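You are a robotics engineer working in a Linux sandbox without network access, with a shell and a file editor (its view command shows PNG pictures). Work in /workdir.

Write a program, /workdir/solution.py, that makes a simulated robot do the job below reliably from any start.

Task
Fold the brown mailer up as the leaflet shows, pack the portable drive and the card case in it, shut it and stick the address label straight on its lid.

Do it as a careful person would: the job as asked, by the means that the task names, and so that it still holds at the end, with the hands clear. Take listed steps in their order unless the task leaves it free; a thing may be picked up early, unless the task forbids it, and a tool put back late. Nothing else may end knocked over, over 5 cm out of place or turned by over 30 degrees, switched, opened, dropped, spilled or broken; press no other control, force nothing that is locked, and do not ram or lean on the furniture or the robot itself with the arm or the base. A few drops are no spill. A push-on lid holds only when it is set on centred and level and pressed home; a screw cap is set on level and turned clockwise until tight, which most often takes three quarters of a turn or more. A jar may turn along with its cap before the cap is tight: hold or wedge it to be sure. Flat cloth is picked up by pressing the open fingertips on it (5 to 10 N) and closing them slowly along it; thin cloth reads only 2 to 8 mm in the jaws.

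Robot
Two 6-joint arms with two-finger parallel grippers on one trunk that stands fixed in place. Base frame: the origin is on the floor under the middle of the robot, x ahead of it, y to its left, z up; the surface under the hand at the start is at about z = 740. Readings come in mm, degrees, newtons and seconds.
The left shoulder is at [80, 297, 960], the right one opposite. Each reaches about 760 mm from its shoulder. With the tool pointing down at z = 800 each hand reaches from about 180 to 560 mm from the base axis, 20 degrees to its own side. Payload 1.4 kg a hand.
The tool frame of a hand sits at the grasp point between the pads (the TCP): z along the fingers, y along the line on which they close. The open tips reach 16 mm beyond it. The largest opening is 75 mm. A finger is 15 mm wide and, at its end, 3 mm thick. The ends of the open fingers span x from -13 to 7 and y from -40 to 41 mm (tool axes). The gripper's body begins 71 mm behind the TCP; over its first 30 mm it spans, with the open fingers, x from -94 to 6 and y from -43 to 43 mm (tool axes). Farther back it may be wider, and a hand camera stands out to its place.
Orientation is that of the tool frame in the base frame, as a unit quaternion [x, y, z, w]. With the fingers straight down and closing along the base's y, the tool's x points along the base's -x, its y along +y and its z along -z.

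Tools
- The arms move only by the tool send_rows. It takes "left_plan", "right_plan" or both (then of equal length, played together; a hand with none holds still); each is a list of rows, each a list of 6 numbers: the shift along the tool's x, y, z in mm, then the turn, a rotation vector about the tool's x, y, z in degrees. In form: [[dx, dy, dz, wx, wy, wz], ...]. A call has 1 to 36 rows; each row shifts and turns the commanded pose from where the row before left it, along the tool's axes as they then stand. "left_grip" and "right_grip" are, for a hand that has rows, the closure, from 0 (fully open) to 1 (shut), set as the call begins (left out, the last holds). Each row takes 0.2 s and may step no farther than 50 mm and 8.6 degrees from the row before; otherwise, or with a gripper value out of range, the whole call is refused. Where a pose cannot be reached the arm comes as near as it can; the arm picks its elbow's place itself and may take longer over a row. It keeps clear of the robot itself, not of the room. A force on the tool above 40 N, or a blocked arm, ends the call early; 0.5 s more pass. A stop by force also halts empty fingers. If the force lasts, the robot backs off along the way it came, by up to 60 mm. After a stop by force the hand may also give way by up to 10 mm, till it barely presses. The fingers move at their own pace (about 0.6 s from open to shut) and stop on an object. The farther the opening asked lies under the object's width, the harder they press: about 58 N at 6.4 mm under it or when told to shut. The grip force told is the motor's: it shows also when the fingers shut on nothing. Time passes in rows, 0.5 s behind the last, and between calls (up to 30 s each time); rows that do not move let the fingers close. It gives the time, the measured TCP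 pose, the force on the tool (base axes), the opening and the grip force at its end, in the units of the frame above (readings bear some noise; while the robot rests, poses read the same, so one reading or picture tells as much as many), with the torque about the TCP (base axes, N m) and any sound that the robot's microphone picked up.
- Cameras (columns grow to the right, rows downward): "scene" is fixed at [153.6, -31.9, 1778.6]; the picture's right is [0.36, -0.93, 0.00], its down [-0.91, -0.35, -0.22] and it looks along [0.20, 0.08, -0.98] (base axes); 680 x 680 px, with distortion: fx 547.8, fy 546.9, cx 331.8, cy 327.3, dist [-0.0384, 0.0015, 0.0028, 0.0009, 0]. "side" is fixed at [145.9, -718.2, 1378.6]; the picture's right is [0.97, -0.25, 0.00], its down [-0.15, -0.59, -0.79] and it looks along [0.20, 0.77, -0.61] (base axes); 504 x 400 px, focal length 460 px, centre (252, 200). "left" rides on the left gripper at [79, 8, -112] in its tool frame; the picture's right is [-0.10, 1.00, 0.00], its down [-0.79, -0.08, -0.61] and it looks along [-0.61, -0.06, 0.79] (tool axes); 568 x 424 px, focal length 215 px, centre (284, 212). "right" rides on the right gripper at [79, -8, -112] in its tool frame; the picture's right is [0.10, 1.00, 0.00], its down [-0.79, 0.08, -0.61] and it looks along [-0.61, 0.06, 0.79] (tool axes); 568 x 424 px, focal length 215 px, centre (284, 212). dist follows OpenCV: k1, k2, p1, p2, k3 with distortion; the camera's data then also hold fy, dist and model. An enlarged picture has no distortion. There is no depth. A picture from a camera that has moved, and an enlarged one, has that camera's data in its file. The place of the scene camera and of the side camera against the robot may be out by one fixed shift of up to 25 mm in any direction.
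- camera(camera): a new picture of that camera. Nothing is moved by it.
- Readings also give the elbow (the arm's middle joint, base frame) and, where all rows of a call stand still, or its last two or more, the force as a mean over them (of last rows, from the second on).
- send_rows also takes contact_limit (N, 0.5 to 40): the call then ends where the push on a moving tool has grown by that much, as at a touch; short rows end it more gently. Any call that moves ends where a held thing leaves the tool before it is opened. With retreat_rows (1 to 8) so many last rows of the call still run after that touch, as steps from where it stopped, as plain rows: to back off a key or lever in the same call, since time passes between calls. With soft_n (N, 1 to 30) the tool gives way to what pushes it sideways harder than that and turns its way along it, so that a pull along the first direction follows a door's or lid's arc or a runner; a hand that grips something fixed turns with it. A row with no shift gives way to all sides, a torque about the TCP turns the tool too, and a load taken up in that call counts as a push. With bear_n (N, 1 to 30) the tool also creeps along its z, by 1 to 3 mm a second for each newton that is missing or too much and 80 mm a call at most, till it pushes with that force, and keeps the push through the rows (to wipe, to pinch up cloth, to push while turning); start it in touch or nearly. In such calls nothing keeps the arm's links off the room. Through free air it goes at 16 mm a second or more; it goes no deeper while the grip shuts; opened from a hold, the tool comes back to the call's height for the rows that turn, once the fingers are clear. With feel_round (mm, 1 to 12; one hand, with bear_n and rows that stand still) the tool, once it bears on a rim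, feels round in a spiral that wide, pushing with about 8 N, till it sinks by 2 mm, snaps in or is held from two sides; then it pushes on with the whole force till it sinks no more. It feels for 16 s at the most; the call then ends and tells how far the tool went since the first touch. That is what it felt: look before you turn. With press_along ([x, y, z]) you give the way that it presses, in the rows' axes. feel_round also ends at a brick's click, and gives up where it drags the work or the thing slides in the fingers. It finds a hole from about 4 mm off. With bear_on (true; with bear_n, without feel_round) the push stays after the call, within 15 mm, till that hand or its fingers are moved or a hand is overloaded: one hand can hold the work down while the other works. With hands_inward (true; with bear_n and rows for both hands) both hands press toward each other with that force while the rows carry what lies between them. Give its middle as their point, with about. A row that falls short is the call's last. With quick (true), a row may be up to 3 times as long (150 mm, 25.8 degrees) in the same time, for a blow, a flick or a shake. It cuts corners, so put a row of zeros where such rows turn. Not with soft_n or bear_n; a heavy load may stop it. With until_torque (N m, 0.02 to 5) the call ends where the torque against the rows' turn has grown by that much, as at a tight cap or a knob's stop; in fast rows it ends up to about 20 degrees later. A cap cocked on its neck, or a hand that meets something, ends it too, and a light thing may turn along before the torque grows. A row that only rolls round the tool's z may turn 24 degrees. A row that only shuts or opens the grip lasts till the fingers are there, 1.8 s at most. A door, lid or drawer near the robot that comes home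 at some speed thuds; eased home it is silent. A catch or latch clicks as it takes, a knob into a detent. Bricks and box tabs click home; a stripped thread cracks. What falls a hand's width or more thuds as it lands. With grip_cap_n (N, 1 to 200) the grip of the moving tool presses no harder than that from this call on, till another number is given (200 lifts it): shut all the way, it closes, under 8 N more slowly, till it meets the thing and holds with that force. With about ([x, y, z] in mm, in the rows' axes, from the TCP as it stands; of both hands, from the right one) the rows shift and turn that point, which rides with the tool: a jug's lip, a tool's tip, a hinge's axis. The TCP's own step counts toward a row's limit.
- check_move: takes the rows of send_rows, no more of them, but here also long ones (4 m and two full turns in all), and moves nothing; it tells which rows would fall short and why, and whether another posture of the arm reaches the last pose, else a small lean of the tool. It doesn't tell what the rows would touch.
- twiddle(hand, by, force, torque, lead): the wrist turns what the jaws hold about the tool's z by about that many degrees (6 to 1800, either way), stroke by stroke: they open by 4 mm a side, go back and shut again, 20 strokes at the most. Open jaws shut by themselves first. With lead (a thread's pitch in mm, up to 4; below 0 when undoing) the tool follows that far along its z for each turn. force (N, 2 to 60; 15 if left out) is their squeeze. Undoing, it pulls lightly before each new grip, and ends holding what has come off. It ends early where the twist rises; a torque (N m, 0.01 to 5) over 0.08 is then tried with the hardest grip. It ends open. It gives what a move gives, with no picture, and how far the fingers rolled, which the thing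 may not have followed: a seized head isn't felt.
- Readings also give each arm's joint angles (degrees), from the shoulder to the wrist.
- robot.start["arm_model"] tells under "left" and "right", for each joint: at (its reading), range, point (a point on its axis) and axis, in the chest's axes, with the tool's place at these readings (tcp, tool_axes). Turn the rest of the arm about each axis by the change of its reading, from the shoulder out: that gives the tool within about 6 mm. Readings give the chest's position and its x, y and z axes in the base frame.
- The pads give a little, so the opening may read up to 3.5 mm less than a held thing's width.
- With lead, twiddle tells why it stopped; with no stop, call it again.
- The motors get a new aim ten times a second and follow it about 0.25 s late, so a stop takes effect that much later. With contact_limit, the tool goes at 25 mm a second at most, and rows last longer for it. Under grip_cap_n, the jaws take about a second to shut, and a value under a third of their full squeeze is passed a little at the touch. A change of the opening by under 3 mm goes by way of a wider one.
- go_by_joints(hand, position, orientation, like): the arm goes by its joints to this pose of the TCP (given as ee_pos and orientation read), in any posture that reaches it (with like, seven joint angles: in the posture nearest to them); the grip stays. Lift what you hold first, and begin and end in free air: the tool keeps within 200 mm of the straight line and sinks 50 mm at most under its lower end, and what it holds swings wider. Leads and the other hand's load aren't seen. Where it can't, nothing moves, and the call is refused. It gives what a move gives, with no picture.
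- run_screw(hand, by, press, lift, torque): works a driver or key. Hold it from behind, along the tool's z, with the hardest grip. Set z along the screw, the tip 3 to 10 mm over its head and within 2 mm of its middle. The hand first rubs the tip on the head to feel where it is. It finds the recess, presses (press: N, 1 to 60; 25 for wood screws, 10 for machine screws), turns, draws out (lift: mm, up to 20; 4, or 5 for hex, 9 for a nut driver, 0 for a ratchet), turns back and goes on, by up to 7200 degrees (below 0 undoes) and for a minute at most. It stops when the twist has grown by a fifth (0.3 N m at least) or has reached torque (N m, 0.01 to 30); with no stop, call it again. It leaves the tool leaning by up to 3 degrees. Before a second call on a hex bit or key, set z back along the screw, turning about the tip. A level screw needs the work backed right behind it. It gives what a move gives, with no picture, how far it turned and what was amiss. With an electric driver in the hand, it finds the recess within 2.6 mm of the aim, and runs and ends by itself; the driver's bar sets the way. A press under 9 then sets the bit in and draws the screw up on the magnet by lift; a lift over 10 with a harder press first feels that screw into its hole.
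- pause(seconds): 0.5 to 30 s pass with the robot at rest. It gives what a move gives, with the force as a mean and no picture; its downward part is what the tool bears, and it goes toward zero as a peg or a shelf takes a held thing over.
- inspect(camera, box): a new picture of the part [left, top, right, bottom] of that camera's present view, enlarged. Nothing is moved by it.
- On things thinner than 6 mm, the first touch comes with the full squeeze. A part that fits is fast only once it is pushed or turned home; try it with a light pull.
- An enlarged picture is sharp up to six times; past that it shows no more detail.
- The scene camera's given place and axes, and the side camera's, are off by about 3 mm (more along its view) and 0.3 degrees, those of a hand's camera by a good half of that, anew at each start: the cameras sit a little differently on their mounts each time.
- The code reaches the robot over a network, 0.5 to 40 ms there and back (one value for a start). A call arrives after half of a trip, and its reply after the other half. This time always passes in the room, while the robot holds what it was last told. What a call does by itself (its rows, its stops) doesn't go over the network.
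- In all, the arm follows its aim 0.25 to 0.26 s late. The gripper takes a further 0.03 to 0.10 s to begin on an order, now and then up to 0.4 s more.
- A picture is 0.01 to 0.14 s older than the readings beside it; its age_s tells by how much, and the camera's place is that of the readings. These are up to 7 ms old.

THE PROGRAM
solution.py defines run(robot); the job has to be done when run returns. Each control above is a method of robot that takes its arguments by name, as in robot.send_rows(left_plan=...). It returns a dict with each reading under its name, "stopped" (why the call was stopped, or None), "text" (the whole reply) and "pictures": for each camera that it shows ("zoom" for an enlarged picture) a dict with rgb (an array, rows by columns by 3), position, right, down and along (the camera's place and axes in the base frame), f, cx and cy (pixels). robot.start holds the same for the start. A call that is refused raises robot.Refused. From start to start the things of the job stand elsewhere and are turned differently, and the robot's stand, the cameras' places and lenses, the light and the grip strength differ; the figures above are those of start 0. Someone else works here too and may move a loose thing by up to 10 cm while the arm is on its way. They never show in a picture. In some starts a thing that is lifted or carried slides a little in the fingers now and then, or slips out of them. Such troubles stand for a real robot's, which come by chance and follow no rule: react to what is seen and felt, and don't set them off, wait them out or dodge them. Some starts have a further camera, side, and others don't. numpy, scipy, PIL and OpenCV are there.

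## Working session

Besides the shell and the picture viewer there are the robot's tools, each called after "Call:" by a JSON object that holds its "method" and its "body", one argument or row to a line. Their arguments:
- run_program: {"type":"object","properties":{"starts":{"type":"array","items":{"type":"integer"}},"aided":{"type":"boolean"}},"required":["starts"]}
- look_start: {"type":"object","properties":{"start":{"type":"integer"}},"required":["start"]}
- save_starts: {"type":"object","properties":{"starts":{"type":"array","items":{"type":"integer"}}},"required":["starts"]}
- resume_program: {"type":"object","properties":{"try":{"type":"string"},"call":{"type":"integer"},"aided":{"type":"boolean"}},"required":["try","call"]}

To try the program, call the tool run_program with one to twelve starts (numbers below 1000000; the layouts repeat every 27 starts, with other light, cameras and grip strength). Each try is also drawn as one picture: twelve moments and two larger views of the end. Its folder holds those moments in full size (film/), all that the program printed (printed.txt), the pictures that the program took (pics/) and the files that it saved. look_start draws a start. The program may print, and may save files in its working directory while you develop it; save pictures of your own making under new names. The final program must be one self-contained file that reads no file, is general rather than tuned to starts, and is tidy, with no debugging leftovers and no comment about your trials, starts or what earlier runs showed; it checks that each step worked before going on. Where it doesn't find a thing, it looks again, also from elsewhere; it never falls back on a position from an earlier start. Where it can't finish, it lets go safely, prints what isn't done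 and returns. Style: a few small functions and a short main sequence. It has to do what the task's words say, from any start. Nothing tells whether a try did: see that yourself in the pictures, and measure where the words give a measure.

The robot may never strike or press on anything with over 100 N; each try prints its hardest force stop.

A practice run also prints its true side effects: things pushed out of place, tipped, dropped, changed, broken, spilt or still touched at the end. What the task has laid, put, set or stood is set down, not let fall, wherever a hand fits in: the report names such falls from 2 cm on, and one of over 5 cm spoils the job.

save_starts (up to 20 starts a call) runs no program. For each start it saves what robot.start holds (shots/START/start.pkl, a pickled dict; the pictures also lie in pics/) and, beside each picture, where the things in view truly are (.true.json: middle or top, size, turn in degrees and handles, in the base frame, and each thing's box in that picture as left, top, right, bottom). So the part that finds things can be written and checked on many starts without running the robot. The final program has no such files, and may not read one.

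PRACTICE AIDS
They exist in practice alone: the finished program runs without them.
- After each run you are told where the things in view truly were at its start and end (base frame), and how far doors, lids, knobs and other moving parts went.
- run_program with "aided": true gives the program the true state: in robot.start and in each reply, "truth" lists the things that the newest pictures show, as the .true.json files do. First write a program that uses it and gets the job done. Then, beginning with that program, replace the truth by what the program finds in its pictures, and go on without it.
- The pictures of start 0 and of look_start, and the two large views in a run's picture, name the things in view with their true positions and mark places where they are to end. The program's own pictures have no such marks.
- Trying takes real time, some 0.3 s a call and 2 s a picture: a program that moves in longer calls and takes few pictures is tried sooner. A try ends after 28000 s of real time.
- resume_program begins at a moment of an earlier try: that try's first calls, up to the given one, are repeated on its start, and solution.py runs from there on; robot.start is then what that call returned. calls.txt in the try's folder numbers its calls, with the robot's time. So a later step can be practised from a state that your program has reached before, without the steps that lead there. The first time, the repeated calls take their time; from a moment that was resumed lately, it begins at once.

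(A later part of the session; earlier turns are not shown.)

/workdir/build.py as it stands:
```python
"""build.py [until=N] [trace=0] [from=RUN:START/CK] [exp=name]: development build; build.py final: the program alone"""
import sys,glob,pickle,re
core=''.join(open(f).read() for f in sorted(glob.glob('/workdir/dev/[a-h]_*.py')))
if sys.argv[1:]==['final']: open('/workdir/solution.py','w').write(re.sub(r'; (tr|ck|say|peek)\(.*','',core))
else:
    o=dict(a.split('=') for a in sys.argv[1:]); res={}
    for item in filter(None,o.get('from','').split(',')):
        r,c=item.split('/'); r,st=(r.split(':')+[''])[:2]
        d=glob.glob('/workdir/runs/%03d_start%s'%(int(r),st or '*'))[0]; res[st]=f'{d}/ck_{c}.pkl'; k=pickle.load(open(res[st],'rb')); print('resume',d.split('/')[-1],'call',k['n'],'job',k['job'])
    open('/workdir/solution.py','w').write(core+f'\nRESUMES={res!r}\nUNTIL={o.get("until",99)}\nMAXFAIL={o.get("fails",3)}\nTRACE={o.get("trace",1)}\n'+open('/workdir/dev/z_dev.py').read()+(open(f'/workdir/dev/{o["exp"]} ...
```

```bash
cd /workdir && cat dev/e_bench.py dev/h_main.py dev/z_dev.py
```

```text
# ---------------------------------------------------------------- the bench

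READY = (-20, 230, 130, -25, -8, 28)
LOOKOUTS = ((290, 390, 230), (450, 290, 210), (330, 150, 230))
PRESS, TRIES, FOUND = 20.0, 4, 0.45


def go(rig, s, *places, **options):
    rig.move({s: [rig.at(s, *place) for place in places]}, **options)


def raised(T, height):
    return pose(height * Z) @ T


def dwell(rig, seconds):
    """A fold that is held sets further."""
    rig.reply = rig.robot.pause(seconds=seconds)
    rig.clicks += rig.reply["text"].count("click")


def aside(rig, s, place=READY):
    """A pose beside the mailer, however that is turned."""
    u, v, z, heading, lean_x, lean_y = place
    x, y = rig.mailer[:2, 3]
    return within_reach(s, hand(max(x, 350) + u, y + s * v, TABLE + z, s * heading, lean_x, s * lean_y))


def see(rig, *guesses, moved=4.0, crease=None):
    """Takes both hands aside and looks at the mailer; from other places too, till it is made out."""
    for place in (READY, (-70, 190, 190, 0, -10, 25), (0, 270, 200, -70, -10, 30)):
        rig.move({s: [aside(rig, s, place)] for s in HAND})
        rig.settle(*HAND)
        if rig.look([1, -1, "scene"], *guesses, moved=moved, crease=crease):
            return
    raise Stuck("the mailer cannot be made out")


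def locate(rig, thing, hands, finder):
    """Looks for a thing from one place after another."""
    for x, y, z in LOOKOUTS:
        rig.move({s: [within_reach(s, hand(x, s * y, TABLE + z, 0, -10, 0))] for s in hands})
        for camera in (*hands, "scene"):
            share, place = finder(rig.view(camera)); say(rig, thing, camera, share, place)
            if share > FOUND:
                rig.places[thing] = vec(*place)
                return rig.places[thing]
    raise Stuck(f"the {thing} is nowhere to be seen")


def locate_loose(rig, thing):
    s, place, spans = (-1, (470, -400, 0), (230, 220, 48)) if thing == "label" else (1, (430, 230, 0), (300, 280, 90))
    locate(rig, thing, [s], lambda view: find_block(view, thing, place, spans))


def calibrate(rig):
    """Shows the flat mailer to each hand's camera from several sides."""
    for s in HAND:
        rig.move({-s: [aside(rig, -s, (-20, 330, 170, -60, 0, 10))], s: [aside(rig, s)]}, grip=1)
        for i, place in enumerate(((-20, 120, 120, -90, 0, 25), (70, 70, 100, 0, -25, 0),
                                   (-10, 10, 100, -45, 0, 0), (30, 60, 100, 50, 0, 10))):
            rig.move({s: [aside(rig, s, place)]})
            rig.look([s, "scene"], moved=2 if i else FAR)
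    see(rig)


def survey(rig):
    rig.mean[FAULTS["mailer"]] = locate(rig, "mailer", HAND, lambda view: find_blank(view, rig.angles))
    calibrate(rig)
    locate(rig, "leaflet", HAND, find_leaflet)
    for thing in THINGS:
        locate_loose(rig, thing)


# For each part of the work: how far ahead and to the right of the mailer's middle it needs room.
ROOM = {"flat": ((310, 155), (75, 270)), "walls": ((85, 262),), "right side": ((125, 345), (105, 392)),
        "lid": ((215, 175),), "label": ((70, 190),)}


def station(rig, work):
    """Where the mailer should lie for this work: in both arms' reach, clear of the leaflet and the label's feeder."""
    far, middle, _ = rig.places["leaflet"]
    x = {"flat": np.clip(385, far - 360, far - 312), "walls": min(408, far - 205), "right side": min(400, far - 205),
         "lid": min(400, far - 238), "label": 490}[work]
    y = np.clip(middle + 40, -100, -25) if work == "flat" else -25
    feeder = apply(on_table(*rig.places["label"]), corners(np.linspace(-45, 97, 20), np.linspace(-60, 60, 17), [0]))
    for ahead, aside in ROOM[work]:
        y = feeder[feeder[:, 0] < x + ahead, 1].max(initial=y - aside) + aside
    return on_table(x, y, 12 * (work == "label"))


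def plant(rig, s, x, y, *lean, grip=1.0, force=PRESS):
    """Presses the fingertips on the card."""
    go(rig, s, (x, y, 110, *lean), (x, y, 25, *lean), grip=grip, grip_cap_n=200)
    rig.rests[s] = rig.touch(s, rig.at(s, x, y, 3, *lean)), TIP
    rig.move({s: [rig.bearing(s, force)]}, step=12)


def hold_down(rig, s, *place, **options):
    plant(rig, s, *place, **options)
    confirm(rig, -s)


def confirm(rig, camera):
    before = rig.mailer
    rig.look([camera, "scene"])
    need(np.linalg.norm((rig.mailer - before)[:2, 3]) < 10, "the mailer has been moved")


def let_up(rig, s, height=110):
    T, _ = rig.rests.pop(s)
    rig.move({s: [T, raised(T, 12)]}, step=10)
    rig.move({s: [raised(T, height)]})
    rig.settle(s)


def halfway(start, goal):
    """A place on the mailer's way that keeps it off the label's feeder."""
    return on_table(min(start[0, 3], goal[0, 3]), max(start[1, 3], goal[1, 3]), (heading_of(start) + heading_of(goal)) / 2)


def turnable(rig):
    return all(rig.angles["outer", s] < 15 for s in HAND)


def tow(rig, goals, slack):
    """Takes fingertips that bear on the card to these poses; the aims run ahead by as much as friction demands."""
    leads = {s: apply(rig.aimed(s), TIP) - apply(rig.where(s), TIP) for s in goals}
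    for _ in range(14):
        rig.move({s: [pose(leads[s]) @ goals[s] if s in goals else aside(rig, s)] for s in HAND}, step=10)
        shorts = {s: rig.short(s, T) * (1, 1, 0) for s, T in goals.items()}
        if np.linalg.norm(list(shorts.values()), axis=1).max() < slack:
            break
        for s, short in shorts.items():
            leads[s] = np.clip(leads[s] + short + 0.3 * (rig.load(s) - 9) * Z, -60, 60)
    pass; say(rig, 1, 'towed %d' % _); say(rig, -1, 'towed')


def drag(rig, goal):
    """Slides the mailer along under the fingertips, which cling to it better than the table does.
    Turning it takes both hands, on the side flaps."""
    ahead = np.clip(370 - min(rig.mailer[0, 3], goal[0, 3]), 0, 100) * (rig.angles["back"] < 10)
    spots = {s: (ahead, 140, -90, 0, 15) for s in HAND} if turnable(rig) else {1: (-5, 0, 0, -30, 0)}
    for s, spot in spots.items():
        plant(rig, s, *spot, force=9)
    tips = {s: apply(inv(rig.mailer) @ rig.where(s), TIP) * (1, s, 1) for s in spots}
    for place, slack in ((halfway(rig.mailer, goal), 20), (goal, 3)):
        rig.mean[FAULTS["mailer"]] = *place[:2, 3], heading_of(place)
        tow(rig, {s: rig.at(s, *tips[s], *spot[2:]) for s, spot in spots.items()}, slack)
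    rig.rests.update({s: (rig.where(s), TIP) for s in spots})
    rig.move({s: [rig.bearing(s, 5)] for s in spots}, step=8)
    for s in spots:
        let_up(rig, s)


def lies_at(rig, goal, slack=12.0):
    off = inv(goal) @ rig.mailer
    return np.hypot(*off[:2, 3]) < slack and abs(heading_of(off)) < slack / 3


def bring(rig, work, mover=drag, slack=12.0):
    for tries_left in range(TRIES, -1, -1):
        goal = station(rig, work)
        if mover is drag and not turnable(rig):
            goal = pose(goal[:3, 3], rig.mailer[:3, :3])
        if lies_at(rig, goal, slack if tries_left else 2 * slack):
            return
        need(tries_left, "the mailer cannot be slid to where there is room", Beaten)
        attempt(rig, mover, goal)
        see(rig, moved=FAR)


def withdraw(rig):
    """Lets go of the card and takes the hands back the way their fingers point, then up."""
    for s in sorted(HAND, key=lambda s: s in rig.rests):
        rig.rests.pop(s, None)
        for _ in range(3):
            try:
                if apply(rig.where(s), TIP)[2] < TABLE + 250 and rig.opening(s) < 60:
                    rig.move({s: [rig.where(s)]}, grip=1 - (rig.opening(s) + 12) / 75, grip_cap_n=200, wait=3)
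                T = rig.where(s) @ pose((0, 0, -60))
                rig.move({s: [T, raised(T, max(TABLE + 130 - apply(T, TIP)[2], 0))]}, step=15)
                rig.settle(s)
                break
            except Stuck:
                continue


def attempt(rig, action, *arguments):
    """Runs an action; where it gets stuck, frees the hands. Tells whether it ran to its end."""
    try:
        action(rig, *arguments)
        return True
    except Stuck as reason:
        print(f"{action.__name__}: {reason}"); peek(rig, 'stuck')
        withdraw(rig)
        return False


# ---------------------------------------------------------------- the drive and the card case

def footprint(thing, place):
    length, width = THINGS[thing][0][:2]
    return apply(on_table(*place), corners(np.linspace(-0.5, 0.5, 5) * length, np.linspace(-0.5, 0.5, 3) * width, [0]))


def zones(rig, thing):
    """Outlines of where a loose thing must not lie: where the mailer and the hands will go, the leaflet,
    the other thing, and beyond the bench's edges."""
    far, middle, _ = rig.places["leaflet"]
    flat, parts = station(rig, "flat"), []
    blank = np.vstack([apply(folded(rig.angles)[name], panel[3]) for name, panel in PANELS.items()])
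    parts.append(apply(rig.mailer, blank))
    if rig.angles["back"] < 20:
        parts = [np.vstack([apply(T, blank) for T in (rig.mailer, halfway(rig.mailer, flat), flat)]),
                 apply(flat, corners((150, 245), (0, 255), [0]))]
    parts += [corners((0, 500), (-900, 900), [0]), corners((far - 20, 1200), (-900, middle + 255), [0]),
              corners((far + 90, 1200), (-900, 900), [0]), corners((0, 1200), (middle + 460, 1200), [0])]
    parts += [footprint(other, rig.places[other]) for other in SLOTS if other != thing]
    return [cv2.convexHull(np.float32(part[:, :2])) for part in parts]


def clearance(outlines, thing, place):
    return min(-cv2.pointPolygonTest(outline, (x, y), True)
               for outline in outlines for x, y, _ in footprint(thing, place))


def grasp_on(place, way):
    """The left hand across a thing that lies at this place."""
    flip, lean, tilt = way
    return on_table(*place) @ turned(flip) @ hand(0, 0, 6 + abs(tilt) / 6, 0, lean, tilt)


def turned(heading):
    return pose(R=turn(Z * heading))


def way_for(places, leans):
    """A way to grasp that the arm can take at the first place and keep, without its tilt, at the others."""
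    ways = [(flip, lean, tilt) for tilt in (0, -7, 7, -14, 14) for lean in leans for flip in (0, 180)]

    def poses(way):
        grasps = [grasp_on(places[0], way)] + [grasp_on(place, (0, way[1], 0)) for place in places[1:]]
        return [raised(T, height) for T in grasps for height in (0, 55)]

    way = roomiest(1, ways, poses, 4)
    return way if room(1, poses(way)).min() > 0 else None


def sight(rig, thing, goal, leans):
    """Hovers over a thing till it is seen twice in the same place. Returns the grasp and its lean."""
    for looks in range(2 * TRIES):
        place = rig.places[thing]
        way = way_for([place, goal], leans)
        need(way, f"the {thing} lies out of reach")
        T = grasp_on(place, way)
        over = [raised(rig.aimed(1), max(TABLE + 100 - rig.aimed(1)[2, 3], 0)), raised(T, 90)]
        rig.move({1: over * bool(np.linalg.norm(rig.short(1, T)[:2]) > 20) + [raised(T, 55 - 10 * (looks % 2))]}, grip=0)
        rig.settle(1)
        share, seen = find_block(rig.view(1), thing, place, (120, 120, 90)); say(rig, thing, 1, share, seen)
        if share < FOUND:
            locate_loose(rig, thing)
            continue
        rig.places[thing] = vec(*seen[:2], place[2] + wrap(seen[2] - place[2], 180))
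        if looks and np.abs(rig.places[thing] - place).max() < 5:
            return grasp_on(rig.places[thing], way), way[1]
    raise Stuck(f"the {thing} is not where it was seen")


def set_down(rig, thing, end):
    """Lowers a held thing till it stands, and lets it go."""
    rig.touch(1, end, start=apply(rig.where(1), TIP)[2] - apply(end, TIP)[2] - 3, stride=3, carrying=True)
    rig.grip(1, 1 - (THINGS[thing][0][1] + 8) / 75); say(rig, 1, 'set')
    rig.move({1: [raised(rig.where(1), 30)]}, step=10)


def carry(rig, thing, goal, leans, way_in):
    """Picks a thing up and sets it down at the goal; way_in(pose at the goal) gives the waypoints to it."""
    T, lean = sight(rig, thing, goal, leans)
    width = THINGS[thing][0][1]
    rig.reach(1, raised(T, 20), grip=max(1 - (width + 20) / 75, 0), step=15)
    rig.move({1: [raised(rig.aimed(1), -20)]}, step=8)
    need(rig.short(1, T)[2] > -5, f"a finger came down on the {thing}")
    rig.grip(1, 1, force=30); say(rig, 1, 'gripped')
    need(abs(rig.opening(1) - width) < 5, f"the jaws missed the {thing}")
    end = grasp_on(goal, (0, lean, 0))
    try:
        rig.move({1: [raised(T, 30), *way_in(end)]}, step=20, carrying=True)
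    except Stuck:
        if rig.opening(1) > width - 6 and "left the tool" not in rig.reply["text"]:
            set_down(rig, thing, raised(rig.where(1), end[2, 3] - rig.where(1)[2, 3]))
        raise
    rig.places[thing] = vec(*goal)
    need(rig.opening(1) > width - 6, f"the {thing} slipped out of the jaws")
    set_down(rig, thing, end)


def out_of_the_way(rig, thing):
    place = rig.places[thing]
    return clearance(zones(rig, thing), thing, place) > 5 and way_for([place], PACKING_LEANS)


def set_aside(rig, thing):
    """Moves a thing to the far left of the bench, lying as it will be packed."""
    outlines, middle = zones(rig, thing), rig.places["leaflet"][1]
    places = [(x, y, 0) for x in range(540, 700, 10) for y in middle + np.arange(150, 450, 10) if np.hypot(x - 60, y - 300) < 620]
    goal = max(places, key=lambda place: min(clearance(outlines, thing, place), 25) - place[0] / 20); say(rig, thing, 'goal', clearance(outlines, thing, goal), goal)
    leans = (-28, -40, -15, 0, 12, 25)
    if not way_for([rig.places[thing], goal], leans):
        goal = (340, rig.places[thing][1], 0)
    carry(rig, thing, goal, leans, lambda end: [raised(end, 30), raised(end, 16)])
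    sight(rig, thing, goal, PACKING_LEANS)


def clear_bench(rig):
    for thing in sorted(SLOTS, key=lambda thing: -rig.places[thing][0]) * TRIES:
        if not out_of_the_way(rig, thing):
            attempt(rig, set_aside, thing)
    see(rig)


# ---------------------------------------------------------------- the job

JOB = (("finding the things", survey), ("making room", clear_bench), ("raising the front and back walls", raise_walls),
       ("turning the ears in", turn_ears), ("closing the side walls", close_sides), ("packing", pack),
       ("folding the lid's flap and wings", fold_lid), ("shutting the lid", shut), ("sticking the label on", stick_label))


def run(robot):
    rig = Rig(robot)
    for i, (_, step) in enumerate(JOB):
        try:
            step(rig)
        except (Stuck, Beaten) as reason:
            withdraw(rig)
            print(f"Stopped, as {reason}. Not done:", ", ".join(what for what, _ in JOB[i:]))
            return


# ================================================================ development harness
import sys, pickle, os, glob, time, traceback, builtins
np.set_printoptions(precision=1, suppress=True, linewidth=200)
LOGF=open('log.txt','w',buffering=1); T0=time.time()
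def log(*a): builtins.print(*a,file=LOGF)
def print(*a): log('>>',*a); builtins.print(*a)
SHORT={'front wall':'front','back wall':'back','lid':'lid','tuck flap':'flap'}
for _s,_n in ((1,'left '),(-1,'right ')):
    SHORT.update({_n+'front ear':('front ear',_s),_n+'back ear':('back ear',_s),_n+'lid wing':('wing',_s),_n+'outer wall':('outer',_s),_n+'wall top':('top',_s),_n+'inner wall':('inner',_s)})
def nm(k): return k if isinstance(k,str) else ''.join(w[0] for w in k[0].split())+('L' if k[1]>0 else 'R')
def caller():
    return '/'.join([f.name for f in traceback.extract_stack() if f.name in globals() and f.name not in ('run','attempt','fold','go','caller','log','say','tr','peek','report','dev_look','dev_see','see','confirm','dev_attempt','_attempt')][-2:])
class Counter:
    def __init__(s,robot,n=0): s.r=robot; s.n=n; s.start=robot.start; s.Refused=robot.Refused; s.truth={}; s.fresh={}
    def __getattr__(s,name):
        f=getattr(s.r,name)
        def call(**kw):
            r=f(**kw); s.n+=1
            for l in r.get('text','').split('\n'):
                if name not in ('camera','inspect') and not l.startswith(('time_s','left_','right_','chest','left joints allow','right joints allow','truth','stops so far')) and 'mean' not in l and l.strip(): log('  TXT',s.n,caller(),l[:200])
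            if 'left_wrist_force' in r and max(np.linalg.norm(r[h+'_wrist_force']) for h in ('left','right'))>35: log('  F',s.n,caller(),*[np.round(r[h+'_wrist_force']).astype(int) for h in ('left','right')])
            if r.get('pictures'):
                for t in r.get('truth',[]): s.truth[t['name']]=t; s.fresh[t['name']]=t
            return r
        return call
def true_angles(d): return {SHORT[k[13:]]:t['now'] for k,t in d.items() if k[13:] in SHORT and 'now' in t}
def report(rig,tag='',share=None):
    R=rig.robot; ta=true_angles(R.fresh); m=R.fresh.get('brown mailer'); R.fresh={}; last=R.__dict__.setdefault('last',{})
    wrong=lambda k: share is not None and k in ta and abs(ta[k]-rig.angles[k])>3.5
    keys=[k for k in ta if wrong(k) or abs(ta[k]-last.get(k,0))>2.5]; last.update({k:ta[k] for k in keys})
    log(R.n,tag,'' if share is None else 'q%.2f'%share,'' if not m else 'box %.0f %.0f %.0f err %.0f %.0f %.0f%s'%(*rig.mean[44:47],*(rig.mean[44:46]-m['centre'][:2]),wrap(rig.mean[46]-m['yaw']-90,180),' TILT%s'%m['tilt'] if m['tilt']>0 else ''),' '.join(('%s=%.0f(seen %.0f)'%(nm(k),ta[k],rig.angles[k]) if wrong(k) else '%s=%.0f'%(nm(k),ta[k])) for k in keys),'' if ta or share is None else ' '.join('%s~%.0f'%(nm(k),a) for k,a in rig.angles.items() if abs(a)>3))
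def overlay(rig,v):
    im=v.rgb[...,::-1].astype(np.float32); im=np.clip(im*110/im.mean(),0,255).astype(np.uint8)
    poses=folded(rig.angles); T=inv(v.T)@rig.mailer
    for n,p in PANELS.items():
        P=apply(T@poses[n],p[3])
        if P[:,2].min()>10: cv2.polylines(im,[(np.clip(v.pixels(P),-5000,5000)*16).astype(np.int32)],True,(0,255,0),1,cv2.LINE_AA,4)
    cs,_=cv2.findContours((v.clear<.5).astype(np.uint8),cv2.RETR_LIST,cv2.CHAIN_APPROX_SIMPLE); cv2.drawContours(im,cs,-1,(0,0,255),1)
    return im
def state(rig):
    d={k:v for k,v in rig.__dict__.items() if k not in ('robot','views')}; d['n']=rig.robot.n; d['truth']=rig.robot.truth; d['job']=globals().get('JOBI',0)
    d['scene']={k:(v.shape if k=='rgb' else v) for k,v in rig.scene.__dict__.items() if k not in ('log','warmth','light','clear')}; d['reply']={k:v for k,v in rig.reply.items() if k!='pictures'}
    return d
_view=Rig.view
def dev_view(rig,*a,**k):
    v=_view(rig,*a,**k); v.n=rig.robot.n
    if not globals().get('MOCK'):
        im=v.rgb[...,::-1].astype(np.float32); cv2.imwrite('r%04d_%s.jpg'%(v.n,v.camera),np.clip(im*110/im.mean(),0,255).astype(np.uint8))
    return v
Rig.view=dev_view
_look=Rig.look
def dev_look(rig,cameras,*a,**kw):
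    before=pickle.dumps(state(rig)); ok=_look(rig,cameras,*a,**kw); ta=true_angles(rig.robot.fresh); m=rig.robot.fresh.get('brown mailer'); report(rig,'look '+caller(),rig.share)
    for v in rig.views: cv2.imwrite('o%04d_%s.jpg'%(v.n,v.camera),overlay(rig,v))
    if ta: pickle.dump(dict(before=before,a=a,kw=kw,ta=ta,m=m,caller=caller(),views=[{k:(cv2.imencode('.png',x)[1] if k=='rgb' else np.packbits(x>.5) if k=='clear' else x) for k,x in v.__dict__.items() if k not in ('log','warmth','light')} for v in rig.views]),open('look%04d.pkl'%rig.robot.n,'wb'))
    return ok
Rig.look=dev_look
_see=see
def see(rig,*a,**k):
    _see(rig,*a,**k); ck(rig)
def peek(rig,tag='',cams=('scene',)):
    if globals().get('MOCK'): return
    for c in cams: rig.view(c,apply(rig.mailer,(20,0,40)),300)
    report(rig,tag)
def say(rig,s,tag='',*more):
    if isinstance(s,str):
        t=[t for k,t in rig.robot.truth.items() if s in k and k.count(' ')<2]
        return log(rig.robot.n,s,tag,'%.2f'%more[0],np.array(more[1]),'true',t and (t[0]['centre'],t[0]['yaw']))
    if globals().get('MOCK'): return
    v=hand_values(inv(rig.mailer)@rig.where(s))*[1,s,1,s,1,s]; a=hand_values(inv(rig.mailer)@rig.aimed(s))*[1,s,1,s,1,s]; I=lambda x:' '.join('%.0f'%y for y in x)
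    if more: return log(rig.robot.n,' ',tag,'short','%.1f %.1f %.1f'%tuple(rig.short(s,more[0])@rig.mailer[:3,:3]*[1,s,1]),'F',I(rig.felt(s)),'other',I(rig.felt(-s)))
    log(rig.robot.n,tag,HAND[s][0],'at',I(v),'lag',I((a-v)[:3]),'F',I(rig.felt(s)),'w',rig.opening(s))
def tr(rig,s,tag):
    if globals().get('MOCK') or not TRACE: return
    peek(rig,'  %s F%s w%s'%(tag,[int(rig.load(k)) for k in HAND],[rig.opening(k) for k in HAND]),[s])
def ck(rig,name=None):
    if not globals().get('MOCK'): pickle.dump(state(rig),open('ck_%s.pkl'%(name or rig.robot.n),'wb'))
def load_rig(robot):
    RESUME=None
    if robot.start.get('time_s',1)>0 and not globals().get('MOCK'):
        m=re.search(r'start(\d+)',os.getcwd()); RESUME=RESUMES[m[1]] if len(RESUMES)>1 else list(RESUMES.values())[0]
    if not RESUME:
        rig=Rig(Counter(robot)); rig.robot.truth={t['name']:t for t in robot.start.get('truth',[])}; return rig
    global JOBI
    d=pickle.load(open(RESUME,'rb')); JOBI=d.pop('job'); rig=Rig.__new__(Rig); rig.robot=Counter(robot,d.pop('n')); rig.robot.truth=d.pop('truth'); rig.__dict__.update(d); rig.rests={k:(T,TIP if (p==TIP).all() else BAR) for k,(T,p) in rig.rests.items()}
    rig.scene=View.__new__(View); rig.scene.__dict__.update(d['scene']); rig.scene.rgb=np.zeros(rig.scene.rgb,np.uint8); return rig
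JOBI=0; FAILS=[0]
_withdraw=withdraw
def withdraw(rig):
    FAILS[0]+=1
    if FAILS[0]>MAXFAIL and not globals().get('MOCK'): raise Beaten('dev: too many failures')
    _withdraw(rig)
def run(robot):
    global JOBI
    rig=load_rig(robot)
    for JOBI in range(JOBI,min(len(JOB),UNTIL)):
        what,step=JOB[JOBI]; log('==',JOBI,what,rig.robot.n,'t=%.0f real %.0f cpu %.0f'%(rig.reply['time_s'],time.time()-T0,time.process_time())); ck(rig,'job%d'%JOBI)
        try: step(rig)
        except (Stuck,Beaten) as reason: peek(rig,'end'); print('Not done:',what,reason,'call',rig.robot.n,'real %.0f'%(time.time()-T0)); return
    JOBI+=1; ck(rig,'job%d'%JOBI); print('done: calls %d t=%.0f real %.0f cpu %.0f'%(rig.robot.n,rig.reply['time_s'],time.time()-T0,time.process_time()))
```

```bash
cd /workdir && cat dev/f_fold.py
```

```text
# ---------------------------------------------------------------- folding the walls

def fold(rig, name, least, action, *outcomes):
    """Repeats an action on a crease till it is seen to rest at this angle at least. The outcomes are the likely angles."""
    for _ in range(TRIES):
        if rig.angles[name] >= least:
            return
        attempt(rig, action)
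        see(rig, *outcomes, {name: rig.angles[name]}, moved=8, crease=name)
    need(rig.angles[name] >= least - 6, f"a crease of the mailer, {name}, springs back", Beaten)


def scoop(rig, s, x, crease, edge, lean_x, push):
    """Bends a flat flap up: one pad slides along the table to its edge, pushes on it and takes it along.
    Tells whether the pad kept its hold."""
    length = edge - crease

    def pad(angle, out=0.0, up=0.0):
        place = (x, crease + length * cosd(angle) + out, length * sind(angle) + up)
        return rig.at(s, *place, 0, lean_x, 14) @ pose((0, -15 * s, 0))

    def holds(T):
        return np.linalg.norm(rig.short(s, T)[:2]) < 13

    rig.move({s: [pad(0, 6, 20)]})
    level = (rig.touch(s, pad(0, 6, 2)) - pad(0, 6))[2, 3]; say(rig, s, 'touched', pad(0, 0, level))
    counter = {-s: [rig.bearing(-s, PRESS, (0, -push / 2))]}
    rig.move({s: [rig.pushing(s, pad(0, 0, level), (0, -push, -6))], **counter}, step=8); say(rig, s, 'at edge', pad(0, 0, level))
    for angle, step in ((0, 1.5), (2, 1.5), (4, 1.5), (7, 2), (12, 3), (20, 3.5), (30, 3.5), (40, 3.5), (50, 3.5)):
        T = pad(angle, 0, level)
        rig.move({s: [rig.pushing(s, T, (0, -push, 2 * (angle > 5) - angle / 12))]}, step=step); say(rig, s, str(angle), T)
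        if not holds(T):
            break
    rig.move({s: [pad(max(angle, 20)), pad(40, 20), pad(40, 30, 20)], -s: [rig.bearing(-s, PRESS)]}, step=15)
    return angle > 30


def scoop_up(rig, s, *flap):
    x, _, edge, lean_x, _ = flap
    go(rig, s, (x, edge, 100, 0, lean_x, 14), grip=0.6)
    any(scoop(rig, s, *flap) for _ in range(3))
    go(rig, s, (x, edge, 100, 0, lean_x, 14))


def lift_wing(rig):
    """Bends the lid's left wing up, which is the handle for raising the front and the back wall."""
    bring(rig, "flat")
    hold_down(rig, -1, 180, 20, -40, -28, 20)
    scoop_up(rig, 1, 195, WING, 141, -25, 10)
    let_up(rig, -1)


def tipped_panels(tipped, back, wing):
    """The panels' poses while the blank is tipped up round the front wall's crease."""
    poses = folded({"back": back, ("wing", 1): wing})
    return {name: about(vec(-DEPTH, 0, HALF), -Y * tipped) @ T for name, T in poses.items()}


def on_wing(rig, tipped, back, wing, swivel):
    """The pose that holds the left wing at these angles; the pads swivel on it, so that the arm can follow."""
    T = rig.mailer @ tipped_panels(tipped, back, wing)["wing", 1] @ beside_card(1, (197, 117, HALF), swivel)
    return within_reach(1, T, T[:3, 1], 3)


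def beside_card(s, point, swivel):
    """A tool pose in a flat panel's frame: the pads parallel to the card, the fingers coming in from side s."""
    return pose(point, turn(Z * swivel * s) @ turn(-X * 90 * s) @ DOWN)


def wing_stage(back, most=38):
    """How the wing is held while the back wall stands at this angle."""
    backs = (0, 15, 30, 45, 60, 75, 90, 105, 120, 135, 150, 160)
    wing = np.interp(back, backs, (38, 34, 32, 28, 22, 12, 0, -10, -15, -22, -30, -30))
    return 0, back, min(wing, most), np.interp(back, backs, (22, 15, 8, -2, -15, -27, -37, -38, -38, -38, -40, -34))


def carry_wing(rig, stages):
    rig.move({1: [on_wing(rig, *stage) for stage in stages]}, step=20)


def swing_wing(rig, stages, forces):
    """Bends a wall's crease by the wing. The hand pushes harder where it lags, and gives way along the lid."""
    extra = out = 0.0
    for stage, force in zip(stages, forces):
        along, _, across = tipped_panels(*stage[:3])["lid"][:3, :3].T
        T = on_wing(rig, *stage)
        rig.move({1: [rig.pushing(1, pose(rig.mailer[:3, :3] @ along * out) @ T, (force + extra) * across)]}, step=14); say(rig, 1, '%.0f %.0f push %.1f out %.1f' % (*stage[:2], force + extra, out), T)
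        extra = np.clip(extra + 0.12 * rig.short(1, T) @ rig.mailer[:3, :3] @ across, -force, 2.5)
        out += 0.3 * (rig.felt(1) @ along - 1.5)


def pinch_wing(rig):
    """Comes at the wing's edge with open jaws and shuts them. Returns the back wall's angle."""
    back, wing = rig.angles["back"] + rig.angles["lid"] / 2, rig.angles["wing", 1]
    if back < 20:
        T = raised(on_wing(rig, *wing_stage(0)) @ pose((0, -7, 0)), 3)
        slope = max(wing - 20, 0)
        beside = pose(rig.mailer[:3, :3] @ vec(0, cosd(slope), sind(slope)) * 50) @ T
    else:
        along, T = (on_wing(rig, 0, back, angle, wing_stage(back)[3]) for angle in (wing, wing + 15))
        T = pose(along[:3, 3], T[:3, :3])
        beside = within_reach(1, pose(-45 * along[:3, 2]) @ T, T[:3, 1], 3)
    rig.move({1: [raised(beside, 60 * (back < 20)), beside]}, grip=0.6 if back < 20 else 0.45)
    rig.move({1: [T]}, step=10); tr(rig, 1, 'at wing')
    rig.grip(1, 1, force=15); say(rig, 1, 'pinched')
    return back


def leave_wing(rig):
    rig.move({1: [rig.aimed(1) @ pose((0, -7, 0))]}, step=2, grip=0.6)
    rig.move({1: [rig.aimed(1) @ pose((0, 0, -60))]}, step=20)


def tip_front(rig):
    """Starts the front wall's crease: the wall is pinned, and the rest of the blank is tipped up by the wing."""
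    fold(rig, ("wing", 1), 14, lift_wing, {("wing", 1): 30}, {("wing", 1): 15})
    bring(rig, "flat")
    hold_down(rig, -1, -83, 20, -90, -8, 15)
    pinch_wing(rig)
    swing_wing(rig, ((10, 0, 36, 20), (22, 0, 34, 14), (35, 0, 32, 7), (48, 0, 31, -1), (60, 0, 30, -9)), [1] * 5); tr(rig, -1, 'tipped')
    dwell(rig, 6)
    carry_wing(rig, ((45, 0, 32, 4), (28, 0, 35, 16)))
    let_up(rig, -1, 80)
    carry_wing(rig, ((14, 0, 36, 16), (0, 3, 38, 16)))
    leave_wing(rig)


def lift_back(rig):
    """Starts the back wall's crease, with the floor pinned."""
    if rig.angles["back"] < 20:
        fold(rig, ("wing", 1), 14, lift_wing, {("wing", 1): 30}, {("wing", 1): 15})
    hold_down(rig, -1, -20, 45, -90, -16, 20)
    backs = np.linspace(pinch_wing(rig), 98, 7)[[1, 2, 3, 4, 5, 6, 6]]
    swing_wing(rig, [wing_stage(back) for back in backs], backs / 30); tr(rig, -1, 'up')
    dwell(rig, 10)
    carry_wing(rig, [wing_stage(back, 14) for back in (85, 65, 54)])
    leave_wing(rig)
    let_up(rig, -1)


def set_back(rig):
    """Takes the back wall over as far as it goes and holds it there."""
    bring(rig, "walls")
    hold_down(rig, -1, 0, 208, -90, 0, 21, grip=0)
    backs = np.linspace(pinch_wing(rig), 148, 8)[[1, 2, 3, 4, 5, 6, 7, 7]]
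    swing_wing(rig, [wing_stage(back, 18) for back in backs], (backs - rig.angles["back"]) / 22); tr(rig, -1, 'over')
    dwell(rig, 30)
    carry_wing(rig, [wing_stage(back) for back in (135, 120, 105, 92)])
    leave_wing(rig)
    let_up(rig, -1)


def set_front(rig):
    """Pushes the front wall over as far as it goes and holds it there."""
    def finger(angle, force):
        lean = np.clip(angle - 100, -25, -12)
        face = max(lean + 98, angle)
        outward = vec(-sind(angle), 0, -cosd(angle))
        tip = vec(-DEPTH - 62 * cosd(angle), y, 62 * sind(angle) + HALF) + 13 * vec(cosd(face), 0, -sind(face))
        return rig.pushing(1, rig.at(1, *(tip + 3.5 * outward), -90, lean, 33), -force * outward - 2 * Z * (force > 4))

    y, pin = (35, (28, 50, -110, 5, 33)) if rig.angles["back"] < 65 else (-20, (27, 86, -100, -12, 38))
    bring(rig, "walls")
    hold_down(rig, -1, *pin)
    go(rig, 1, (-110, 120, 130, -80, -15, 25), (-140, y, 90, -90, -20, 33), (-135, y, 13, -90, -25, 33), grip=1)
    way = ((25, 0), (45, 4), (60, 5), (75, 5), (90, 5), (110, 6), (130, 7), (148, 10))
    rig.move({1: [finger(*stage) for stage in way],
              -1: [rig.bearing(-1, PRESS, (-0.6 * force * sind(angle), 0)) for angle, force in way]}, step=8); tr(rig, -1, 'over')
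    dwell(rig, 30)
    rig.move({1: [finger(*stage) for stage in ((130, 4), (110, 2), (85, 0))], -1: [rig.bearing(-1, PRESS)]}, step=12)
    go(rig, 1, (-90, y, 55, -90, -20, 33), (-90, y + 60, 130, -90, -15, 25))
    let_up(rig, -1)


def raise_walls(rig):
    fold(rig, "front", 17, tip_front, {"front": 27, ("wing", 1): 35, "back": 0})
    fold(rig, "back", 38, lift_back, {"back": 50, "lid": 2, ("wing", 1): 15})
    for least in (82, 78):
        fold(rig, "front", least, set_front, {"front": 86, ("front ear", 1): -5, ("front ear", -1): -5})
        fold(rig, "back", least - 2, set_back, {"back": 84, "lid": 2, ("wing", 1): 3})


def pin_floor(rig, s):
    hold_down(rig, s, -5, 48, 0, -30, 5)


def turn_ear(rig, s, name, most=135):
    """Pushes an ear in beyond square and holds it there. The fingertip keeps low, or the wall would lean in and dig the ear
    into the side flap; in the end it sinks, which keeps the wall up."""
    way = 1 if name == "back ear" else -1

    def finger(angle, height=13):
        T = folded({**rig.angles, (name, s): angle})[name, s]
        late = np.clip((angle - 90) / 45, 0, 1)
        lean = vec(48, -42, 33) + late * vec(7, -5, -11) if way > 0 else vec(-90, -12, 46) + late * vec(0, 6, 0)
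        tip = apply(T, (way * (DEPTH + height), s * (EAR + 46), -3)) * (1, s, 1)
        return rig.pushing(s, rig.at(s, *tip, *lean), T[:3, 2] * (1, s, 1) * 1.5 * (angle > 10))

    bring(rig, "walls" if s > 0 else "right side")
    pin_floor(rig, -s)
    outward = pose(rig.mailer[:3, 1] * 45 * s)
    start = min(rig.angles[name, s] - 22, 50)
    T = finger(start, 15)
    rig.move({s: [raised(outward @ T, 105), raised(outward @ T, 25), T]}, grip=1)
    stages = np.linspace(start, most, 8)[1:]
    rig.move({s: [finger(angle, np.interp(angle, (0, 55, 70, most), (15, 21, 21, 13))) for angle in stages]}, step=8); tr(rig, -s, 'over')
    dwell(rig, 25)
    rig.move({s: [finger(110), finger(85), finger(60), raised(outward @ finger(60), 100)]}, step=15)
    let_up(rig, -s)


def turn_ears(rig, sides=(1, -1)):
    for s, wall in product(sides, ("back", "front")):
        ear = wall + " ear"
        fold(rig, (ear, s), 77, lambda rig: turn_ear(rig, s, ear), {(ear, s): 82, wall: rig.angles[wall]})


SWEEP = ((208, 22, -15, 50), (200, 45, -18, 50), (184, 72, -25, 45), (153, 98, -35, 38), (116, 111, -44, 30))
ROLL = ((88, 58, 28, 7), (90, 50, 20, 6), (92, 41, 10, 4), (95, 32, 0, 2))


def curl_side(rig, s):
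    bring(rig, "walls" if s > 0 else "right side")
    pin_floor(rig, -s)
    scoop_up(rig, s, 0, 165, 228.3, -20, 13)
    let_up(rig, -s)


def sweep_side(rig, s):
    """The shut fingers slide under the curled end of a side flap and swing it upright."""
    go(rig, s, (10, 245, 70, 0, -15, 50), (10, 245, 25, 0, -15, 50), grip=1, grip_cap_n=200)
    level = apply(rig.touch(s, rig.at(s, 10, 245, 4, 0, -15, 50)), TIP)[2] - TABLE
    go(rig, s, (10, 245, level + 3, 0, -15, 50), (10, 213, level + 3, 0, -15, 50), step=8)
    for i, (y, z, back, out) in enumerate(SWEEP):
        go(rig, s, (10 + 5 * i, y, z, 0, back, out), step=12)


def roll_side(rig, s):
    """One finger rolls the flap over and down into the box while the other backs the outer wall.
    It presses near the creases, so that both of them bend."""
    def jaws(y, z, lean, force):
        return rig.pushing(s, rig.at(s, 30, y, z, 0, -46, lean), -force * Z)

    rig.move({s: [jaws(104, 96, 30, 0), jaws(84, 79, 30, 1), jaws(87, 68, 30, 4)]}, step=7, grip=1 - 54 / 75)
    rig.grip(s, 1 - 28 / 75); tr(rig, s, 'narrowed')
    let_up(rig, -s)
    go(rig, -s, READY)
    for stage in ROLL:
        rig.move({s: [jaws(*stage)]}, step=4); say(rig, s, str(stage))
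        need(rig.load(s) < 20, "an inner wall jams on the ears")


def latch_side(rig, s):
    """The bar between the jaws presses the double wall down; the jaws, loose and gently shut by turns,
    guide its tabs into the floor."""
    clicks = rig.clicks
    rig.rests[s] = rig.at(s, 30, 95, 20, 0, -48, -3), BAR
    rig.grip(s, 1 - 13 / 75)
    for again in range(5):
        rig.move({s: [raised(rig.rests[s][0], 5)]}, step=4)
        if again:
            rig.grip(s, 1, force=7)
        for force in range(12, 45, 5):
            rig.move({s: [rig.bearing(s, force)]}, step=4)
            if rig.load(s) > 25 or rig.clicks > clicks:
                break
        dwell(rig, 3); tr(rig, -s, 'held %d' % force)
        rig.grip(s, 1 - 13 / 75)
        dwell(rig, 6)
        if rig.clicks > clicks:
            break
    rig.move({s: [rig.bearing(s, 0)]}, step=10)
    rig.grip(s, 0.6)
    let_up(rig, s)
    need(rig.clicks > clicks, "an inner wall's tabs do not click home")


def close_side(rig, s):
    turn_ears(rig, [s])
    fold(rig, ("inner", s), 10, lambda rig: curl_side(rig, s), {("inner", s): 18})
    pin_floor(rig, -s)
    sweep_side(rig, s); tr(rig, s, 'swept')
    roll_side(rig, s)
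    latch_side(rig, s)


def close_sides(rig):
    for s in (-1, 1):
        closed = {("outer", s): 90, ("top", s): 81, ("inner", s): 99, ("front ear", s): 90, ("back ear", s): 90}
        sprung = {("outer", s): 42, ("top", s): 30, ("inner", s): 30}
        fold(rig, ("outer", s), 82, lambda rig: close_side(rig, s), closed, sprung)
```

```bash
cd /workdir && cat dev/g_lid.py; tail -5 solution.py | cut -c1-200; grep -n "^RESUMES\|^UNTIL\|^MAXFAIL" solution.py
```

```text
# ---------------------------------------------------------------- packing

def inside_box(rig, thing):
    """Looks into the box. Tells whether the thing lies in its place there."""
    slot = rig.mailer @ pose((*SLOTS[thing], 0))
    for lean in (-15, -28):
        go(rig, 1, (-25, SLOTS[thing][1], 105, 0, lean, 0), grip=0)
        share, place = find_block(rig.view(1), thing, (*slot[:2, 3], heading_of(slot)), (30, 50, 24), 2.5); say(rig, thing, 'in box', share, place)
        if share > FOUND:
            return True
    return False


def put_in(rig, thing):
    goal = rig.mailer @ pose((*SLOTS[thing], 0))

    def way_in(end):
        shifts = ((-44, 230 - SLOTS[thing][1], 35), (-35, 175 - SLOTS[thing][1], 85), (-15, 0, 85), (-8, 0, 55), (0, 0, 22))
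        return [pose(rig.mailer[:3, :3] @ shift) @ end for shift in shifts]

    go(rig, 1, (-40, 230, 130, 0, -28, 0))
    if not way_for([rig.places[thing]], PACKING_LEANS):
        set_aside(rig, thing)
    carry(rig, thing, (*goal[:2, 3], heading_of(goal)), PACKING_LEANS, way_in)


def pack(rig):
    bring(rig, "lid")
    for thing in SLOTS:
        for _ in range(TRIES):
            attempt(rig, put_in, thing)
            if inside_box(rig, thing):
                break
            see(rig)
            locate_loose(rig, thing)
        else:
            raise Stuck(f"the {thing} cannot be put in")
    see(rig)


# ---------------------------------------------------------------- the lid

LID_END = 244.6


def lid_slope(rig):
    return 180 - rig.angles["back"] - rig.angles["lid"]


def pin_load(rig, s):
    """Holds the box down by what is packed in it."""
    go(rig, s, (-50, 120, 130, -30, -25, 15), (-15, 32, 110, 0, -34, 14), (-15, 32, 45, 0, -34, 14), grip=1, grip_cap_n=200)
    rig.rests[s] = rig.touch(s, rig.at(s, -15, 32, 22, 0, -34, 14), lowest=-25), TIP
    rig.move({s: [rig.bearing(s, 16)]}, step=12)
    confirm(rig, -s)


def leave_load(rig, s):
    let_up(rig, s)
    go(rig, s, (-50, 120, 130, -30, -25, 15))


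def bend_flap(rig):
    """Pinches the tuck flap by its corner and turns it over while the lid leans back."""
    def held(slope, flap, out=0.0):
        T = folded({**rig.angles, "lid": 180 - rig.angles["back"] - slope, "flap": flap})["flap"]
        return rig.mailer @ T @ beside_card(1, (LID_END + 38, 62, HALF), -48) @ pose((0, 0, -out))

    bring(rig, "lid")
    pin_load(rig, -1)
    slope, flap = lid_slope(rig), rig.angles["flap"]
    rig.move({1: [rig.at(1, 40, 190, 235, -90, 0, 35), held(slope, flap, 50)]}, grip=0.5)
    rig.move({1: [held(slope, flap)]}, step=12)
    rig.grip(1, 1, force=45); say(rig, 1, 'pinched')
    rig.move({1: [held(*stage) for stage in ((102, max(25, flap)), (112, 55), (120, 85), (124, 116))]}, step=10); tr(rig, -1, 'bent')
    rig.move({1: [held(*stage) for stage in ((110, 85), (97, 64), (84, 56), (90, 56))]}, step=15)
    rig.grip(1, 0.6)
    rig.move({1: [held(90, 56, 70), rig.at(1, 20, 230, 230, -80, 0, 30)]}, step=20)
    go(rig, 1, READY)
    leave_load(rig, -1)


def crimp_wing(rig, s):
    """One finger pushes a wing round its crease, with a wide swing since the lid gives way;
    then the jaws squeeze the fold till it has set beyond square."""
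    def jaws(ahead, beyond, opening=52.0, force=0.0):
        lid = rig.mailer @ folded(rig.angles)["lid"]
        tip = vec(182, (WING + beyond) * s, HALF + ahead - opening / 2)
        push = force * unit(vec(0, -ahead * s, max(beyond, 0) + 1e-3))
        T = within_reach(s, lid @ beside_card(s, tip, -28) @ pose(-TIP), Z, 12)
        return rig.pushing(s, T, (inv(rig.mailer) @ lid)[:3, :3] @ push * (1, s, 1))

    bring(rig, "lid")
    pin_load(rig, -s)
    rig.move({s: [jaws(-18, 78), jaws(-20, 40)]}, grip=1 - 52 / 75, grip_cap_n=200)
    swing = ((22, 38, 1.5), (43, 30, 2.5), (48, 15, 3.5), (43, -4, 4))
    rig.move({s: [jaws(ahead, beyond, force=force) for ahead, beyond, force in swing]}, step=8)
    rig.move({s: [jaws(35, -17, 40, 4)]}, step=3, grip=1 - 40 / 75)
    for opening in (29, 18, 8):
        rig.move({s: [jaws(opening - 4, -24, opening)]}, step=3, grip=1 - opening / 75)
    dwell(rig, 20); tr(rig, s, 'squeezed')
    rig.move({s: [jaws(35, -15, 42), jaws(35, 15, 42), jaws(35, 15, 42) @ pose((0, 0, -60))]}, step=8, grip=1 - 42 / 75)
    go(rig, s, READY)
    leave_load(rig, -s)


def fold_lid(rig):
    fold(rig, "flap", 48, bend_flap, {"flap": 57, "lid": 0, "back": rig.angles["back"]})
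    for s in HAND:
        fold(rig, ("wing", s), 88, lambda rig: crimp_wing(rig, s), {("wing", s): 97, "lid": 0, "back": rig.angles["back"]})


def back_stop(rig, s):
    """Plants the fingertips on the table behind the box."""
    go(rig, s, (85, 160, 70, 0, 0, 35), (88, 28, 25, 0, 4, 39), (75, 28, 20, 0, 7, 39), grip=1, step=25)
    rig.rests[s] = rig.touch(s, rig.at(s, 73, 28, 3, 0, 7, 39)), TIP
    rig.move({s: [rig.bearing(s, 15)]}, step=12)
    confirm(rig, -s)


def on_lid(rig, slope, flap, below):
    """The left hand's aim at which one fingertip holds the tuck flap at this angle, so far below its crease,
    and the other one lies on the lid."""
    poses = folded({**rig.angles, "lid": 180 - rig.angles["back"] - slope, "flap": flap})
    tilt = min(slope - np.degrees(np.arcsin((below * sind(flap) + HALF) / 46)), 10)
    tip = apply(poses["flap"], (LID_END + below, -22, 0)) + 4.5 * Z
    T = about(tip, Y * tilt) @ hand(tip[0] + 23, tip[1], tip[2], -90, 0, 38 + 0.25 * slope)
    spring = (flap - rig.angles["flap"]) / 6 * np.clip((below - 16) / 14, 0, 1)
    return rig.pushing(1, rig.mailer @ T, spring * poses["flap"][:3, 2] + 1.5 * poses["lid"][:3, 2])


def dab(rig, places, force):
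    """Presses straight down on the shut lid with the left hand's fingertips, at one place after another."""
    def finger(x, y):
        return rig.at(1, x, y, HEIGHT + 3, 0, -20, 28)

    rig.move({1: [raised(finger(*places[0]), 60), raised(finger(*places[0]), 25)]}, grip=1, grip_cap_n=200)
    level = (rig.touch(1, finger(*places[0]), start=15) - finger(*places[0]))[2, 3]
    for i, place in enumerate(places):
        T = raised(finger(*place), level)
        way = [raised(rig.rests[1][0], 7), raised(T, 7)] if i else []
        rig.rests[1] = T, TIP
        rig.move({1: way + [rig.bearing(1, force)]}, step=6, wait=2)


def tuck_lid(rig):
    """Brings the lid down while a fingertip curls its flap in behind the front wall."""
    bring(rig, "lid")
    back_stop(rig, -1)
    rest = rig.angles["flap"]
    T = on_lid(rig, lid_slope(rig), rest, 30)
    go(rig, 1, (30, 200, 225, -90, 0, 50), grip=1 - 46 / 75)
    rig.move({1: [raised(T, 25), T]}, step=15)
    way = ((75, rest + 4, 30), (58, rest + 8, 30), (47, rest + 13, 30), (41, 88, 30), (36, 104, 30), (29, 106, 30),
           (22, 106, 30), (14, 100, 28), (8, 88, 16), (3, 86, 6), (-3, 86, -4))
    for stage in (stage for stage in way if stage[0] < lid_slope(rig)):
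        rig.move({1: [on_lid(rig, *stage)]}, step=6); say(rig, 1, str(stage))
        need(rig.load(1) < 20 or stage[0] < 5, "the lid jams on the box")
    dwell(rig, 20); tr(rig, -1, 'shut')
    rig.move({1: [raised(rig.aimed(1), 60)]}, step=5)
    go(rig, 1, READY)
    let_up(rig, -1, 20)
    go(rig, -1, (88, 28, 25, 0, 4, 39), (85, 160, 70, 0, 0, 35))


def shut(rig):
    closed = {"lid": 88, "back": 90, "flap": 90, ("wing", 1): 92, ("wing", -1): 92}
    fold(rig, "lid", 78, tuck_lid, closed, {"lid": 45, "back": 88, "flap": 60})
    dab(rig, [(-40, 0)], 9)
    dwell(rig, 10)
    let_up(rig, 1, 60)
    see(rig, closed)
    need(lid_slope(rig) < 6, "the lid does not stay down")


# ---------------------------------------------------------------- the label

LABEL_SPOT = pose((0, -20, HEIGHT + 3.5))


def push(rig, goal):
    """Pushes the shut box along by its front wall."""
    go(rig, 1, (-90, 0, 110, 0, -12, 0), (-88, 0, 46, 0, -22, 0), grip=0)
    rig.move({1: [rig.at(1, -74, 0, 46, 0, -24, 0), goal @ hand(-70, 0, 46, 0, -30, 0)]}, step=8); say(rig, 1, 'pushed')
    rig.move({1: [goal @ hand(-95, 0, 48, 0, -30, 0), goal @ hand(-90, 0, 120, 0, -15, 0)]}, step=15)
    rig.mean[FAULTS["mailer"]] = *goal[:2, 3], heading_of(goal)


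def on_label(L, way, ahead=0.0, up=0.0):
    """The right hand, nearly level, on the near edge of a label that lies at L; or so far from there."""
    pitch, swivel = way
    return L @ pose((ahead - 29, 0, up), turn(Y * pitch) @ turn(Z * swivel) @ np.stack([Y, Z, X], 1)) @ pose(-TIP)


def label_pose(rig):
    return raised(on_table(*rig.places["label"]), THINGS["label"][0][3])


def label_shows(rig, place, spans, lift=0.0, cameras=(-1, "scene")):
    """The best sighting of the label near a place, and how clear it is."""
    return max((find_block(rig.view(camera, vec(*place[:2], TABLE + 70), 150), "label", place, spans, lift)
                for camera in cameras), key=lambda found: found[0])


def take_label(rig):
    """Pinches the edge that stands out from the feeder and peels the label off. Returns the way it is held."""
    PEEL = ((-10, 6), (-25, 30), (-35, 75))
    L = label_pose(rig)
    way = roomiest(-1, [(pitch, swivel) for pitch in (28, 35, 42) for swivel in (20, 10, 0, 30, -10, -20)],
                   lambda way: [on_label(L, way, *step) for step in ((-40, 3), (0, 0), *PEEL)]
                   + [on_label(rig.mailer @ LABEL_SPOT, way, *step) for step in ((14, 55), (1, 5), (-46, 25))])
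    rig.move({-1: [within_reach(-1, L @ hand(-70, 0, 80, 0, -15, 0))]}, grip=0)
    share, place = label_shows(rig, rig.places["label"], (110, 110, 24), cameras=[-1]); say(rig, 'label', -1, share, place)
    need(share > FOUND, "the label is not where it was seen")
    rig.places["label"] = place
    L = label_pose(rig)
    rig.move({-1: [on_label(L, way, -40, 60)]}, grip=0.6)
    rig.reach(-1, on_label(L, way, -40, 3))
    rig.reach(-1, on_label(L, way), step=8); tr(rig, -1, 'round label')
    rig.grip(-1, 1, force=20)
    rig.move({-1: [on_label(L, way, *step) for step in PEEL]}, step=5); tr(rig, -1, 'peeled')
    return way


def lay_label(rig, way):
    """Lets the label's far edge down on the lid and rolls the rest after it. The other hand pins it
    while the jaws slide off, and then presses it on strip by strip."""
    L = rig.mailer @ LABEL_SPOT
    rig.move({-1: [on_label(L, way, 0, 100)]}, step=20, carrying=True)
    rig.reach(-1, on_label(L, way, 14, 55), step=20, carrying=True); tr(rig, 1, 'hover')
    offset = rig.aimed(-1) @ inv(on_label(L, way, 14, 55))
    rig.move({-1: [offset @ on_label(L, way, *step) for step in ((13, 42), (9, 32), (5, 21), (2, 11), (1, 5))]}, step=4); say(rig, -1, 'laid')
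    dab(rig, [(25, -20)], 9); tr(rig, 1, 'pinned')
    rig.move({-1: [offset @ on_label(L, way, 3, 7)]}, step=4, grip=1 - 6 / 75, wait=3)
    rig.move({-1: [offset @ on_label(L, way, *step) for step in ((-7, 8), (-16, 9), (-26, 11), (-46, 25))]}, step=3); tr(rig, 1, 'out')
    rig.move({-1: [on_label(L, way, -50, 70), rig.at(-1, *READY)]})
    let_up(rig, 1, 20)
    dab(rig, [(x, -20) for x in (28, 39, 17, 6, -6, -17, -28, -39)], 9)
    let_up(rig, 1, 60)


def stick_label(rig):
    bring(rig, "label", push, 25)
    lay_label(rig, take_label(rig))
    see(rig)
    spot = rig.mailer @ LABEL_SPOT
    share, place = label_shows(rig, (*spot[:2, 3], heading_of(spot)), (30, 30, 24), -9); say(rig, 'label', 'on lid', share, place - (*spot[:2, 3], heading_of(spot)))
    need(share > FOUND and abs(place[2] - heading_of(spot)) < 8, "the label does not lie straight on the lid")
    for JOBI in range(JOBI,min(len(JOB),UNTIL)):
        what,step=JOB[JOBI]; log('==',JOBI,what,rig.robot.n,'t=%.0f real %.0f cpu %.0f'%(rig.reply['time_s'],time.time()-T0,time.process_time())); ck(rig,'job%d'%JOBI)
        try: step(rig)
        except (Stuck,Beaten) as reason: peek(rig,'end'); print('Not done:',what,reason,'call',rig.robot.n,'real %.0f'%(time.time()-T0)); return
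    JOBI+=1; ck(rig,'job%d'%JOBI); print('done: calls %d t=%.0f real %.0f cpu %.0f'%(rig.robot.n,rig.reply['time_s'],time.time()-T0,time.process_time()))
1656:RESUMES={}
1657:UNTIL=99
1658:MAXFAIL=3
```

```bash
cd /workdir && python3 build.py fails=5
```

```text
(no output)
```

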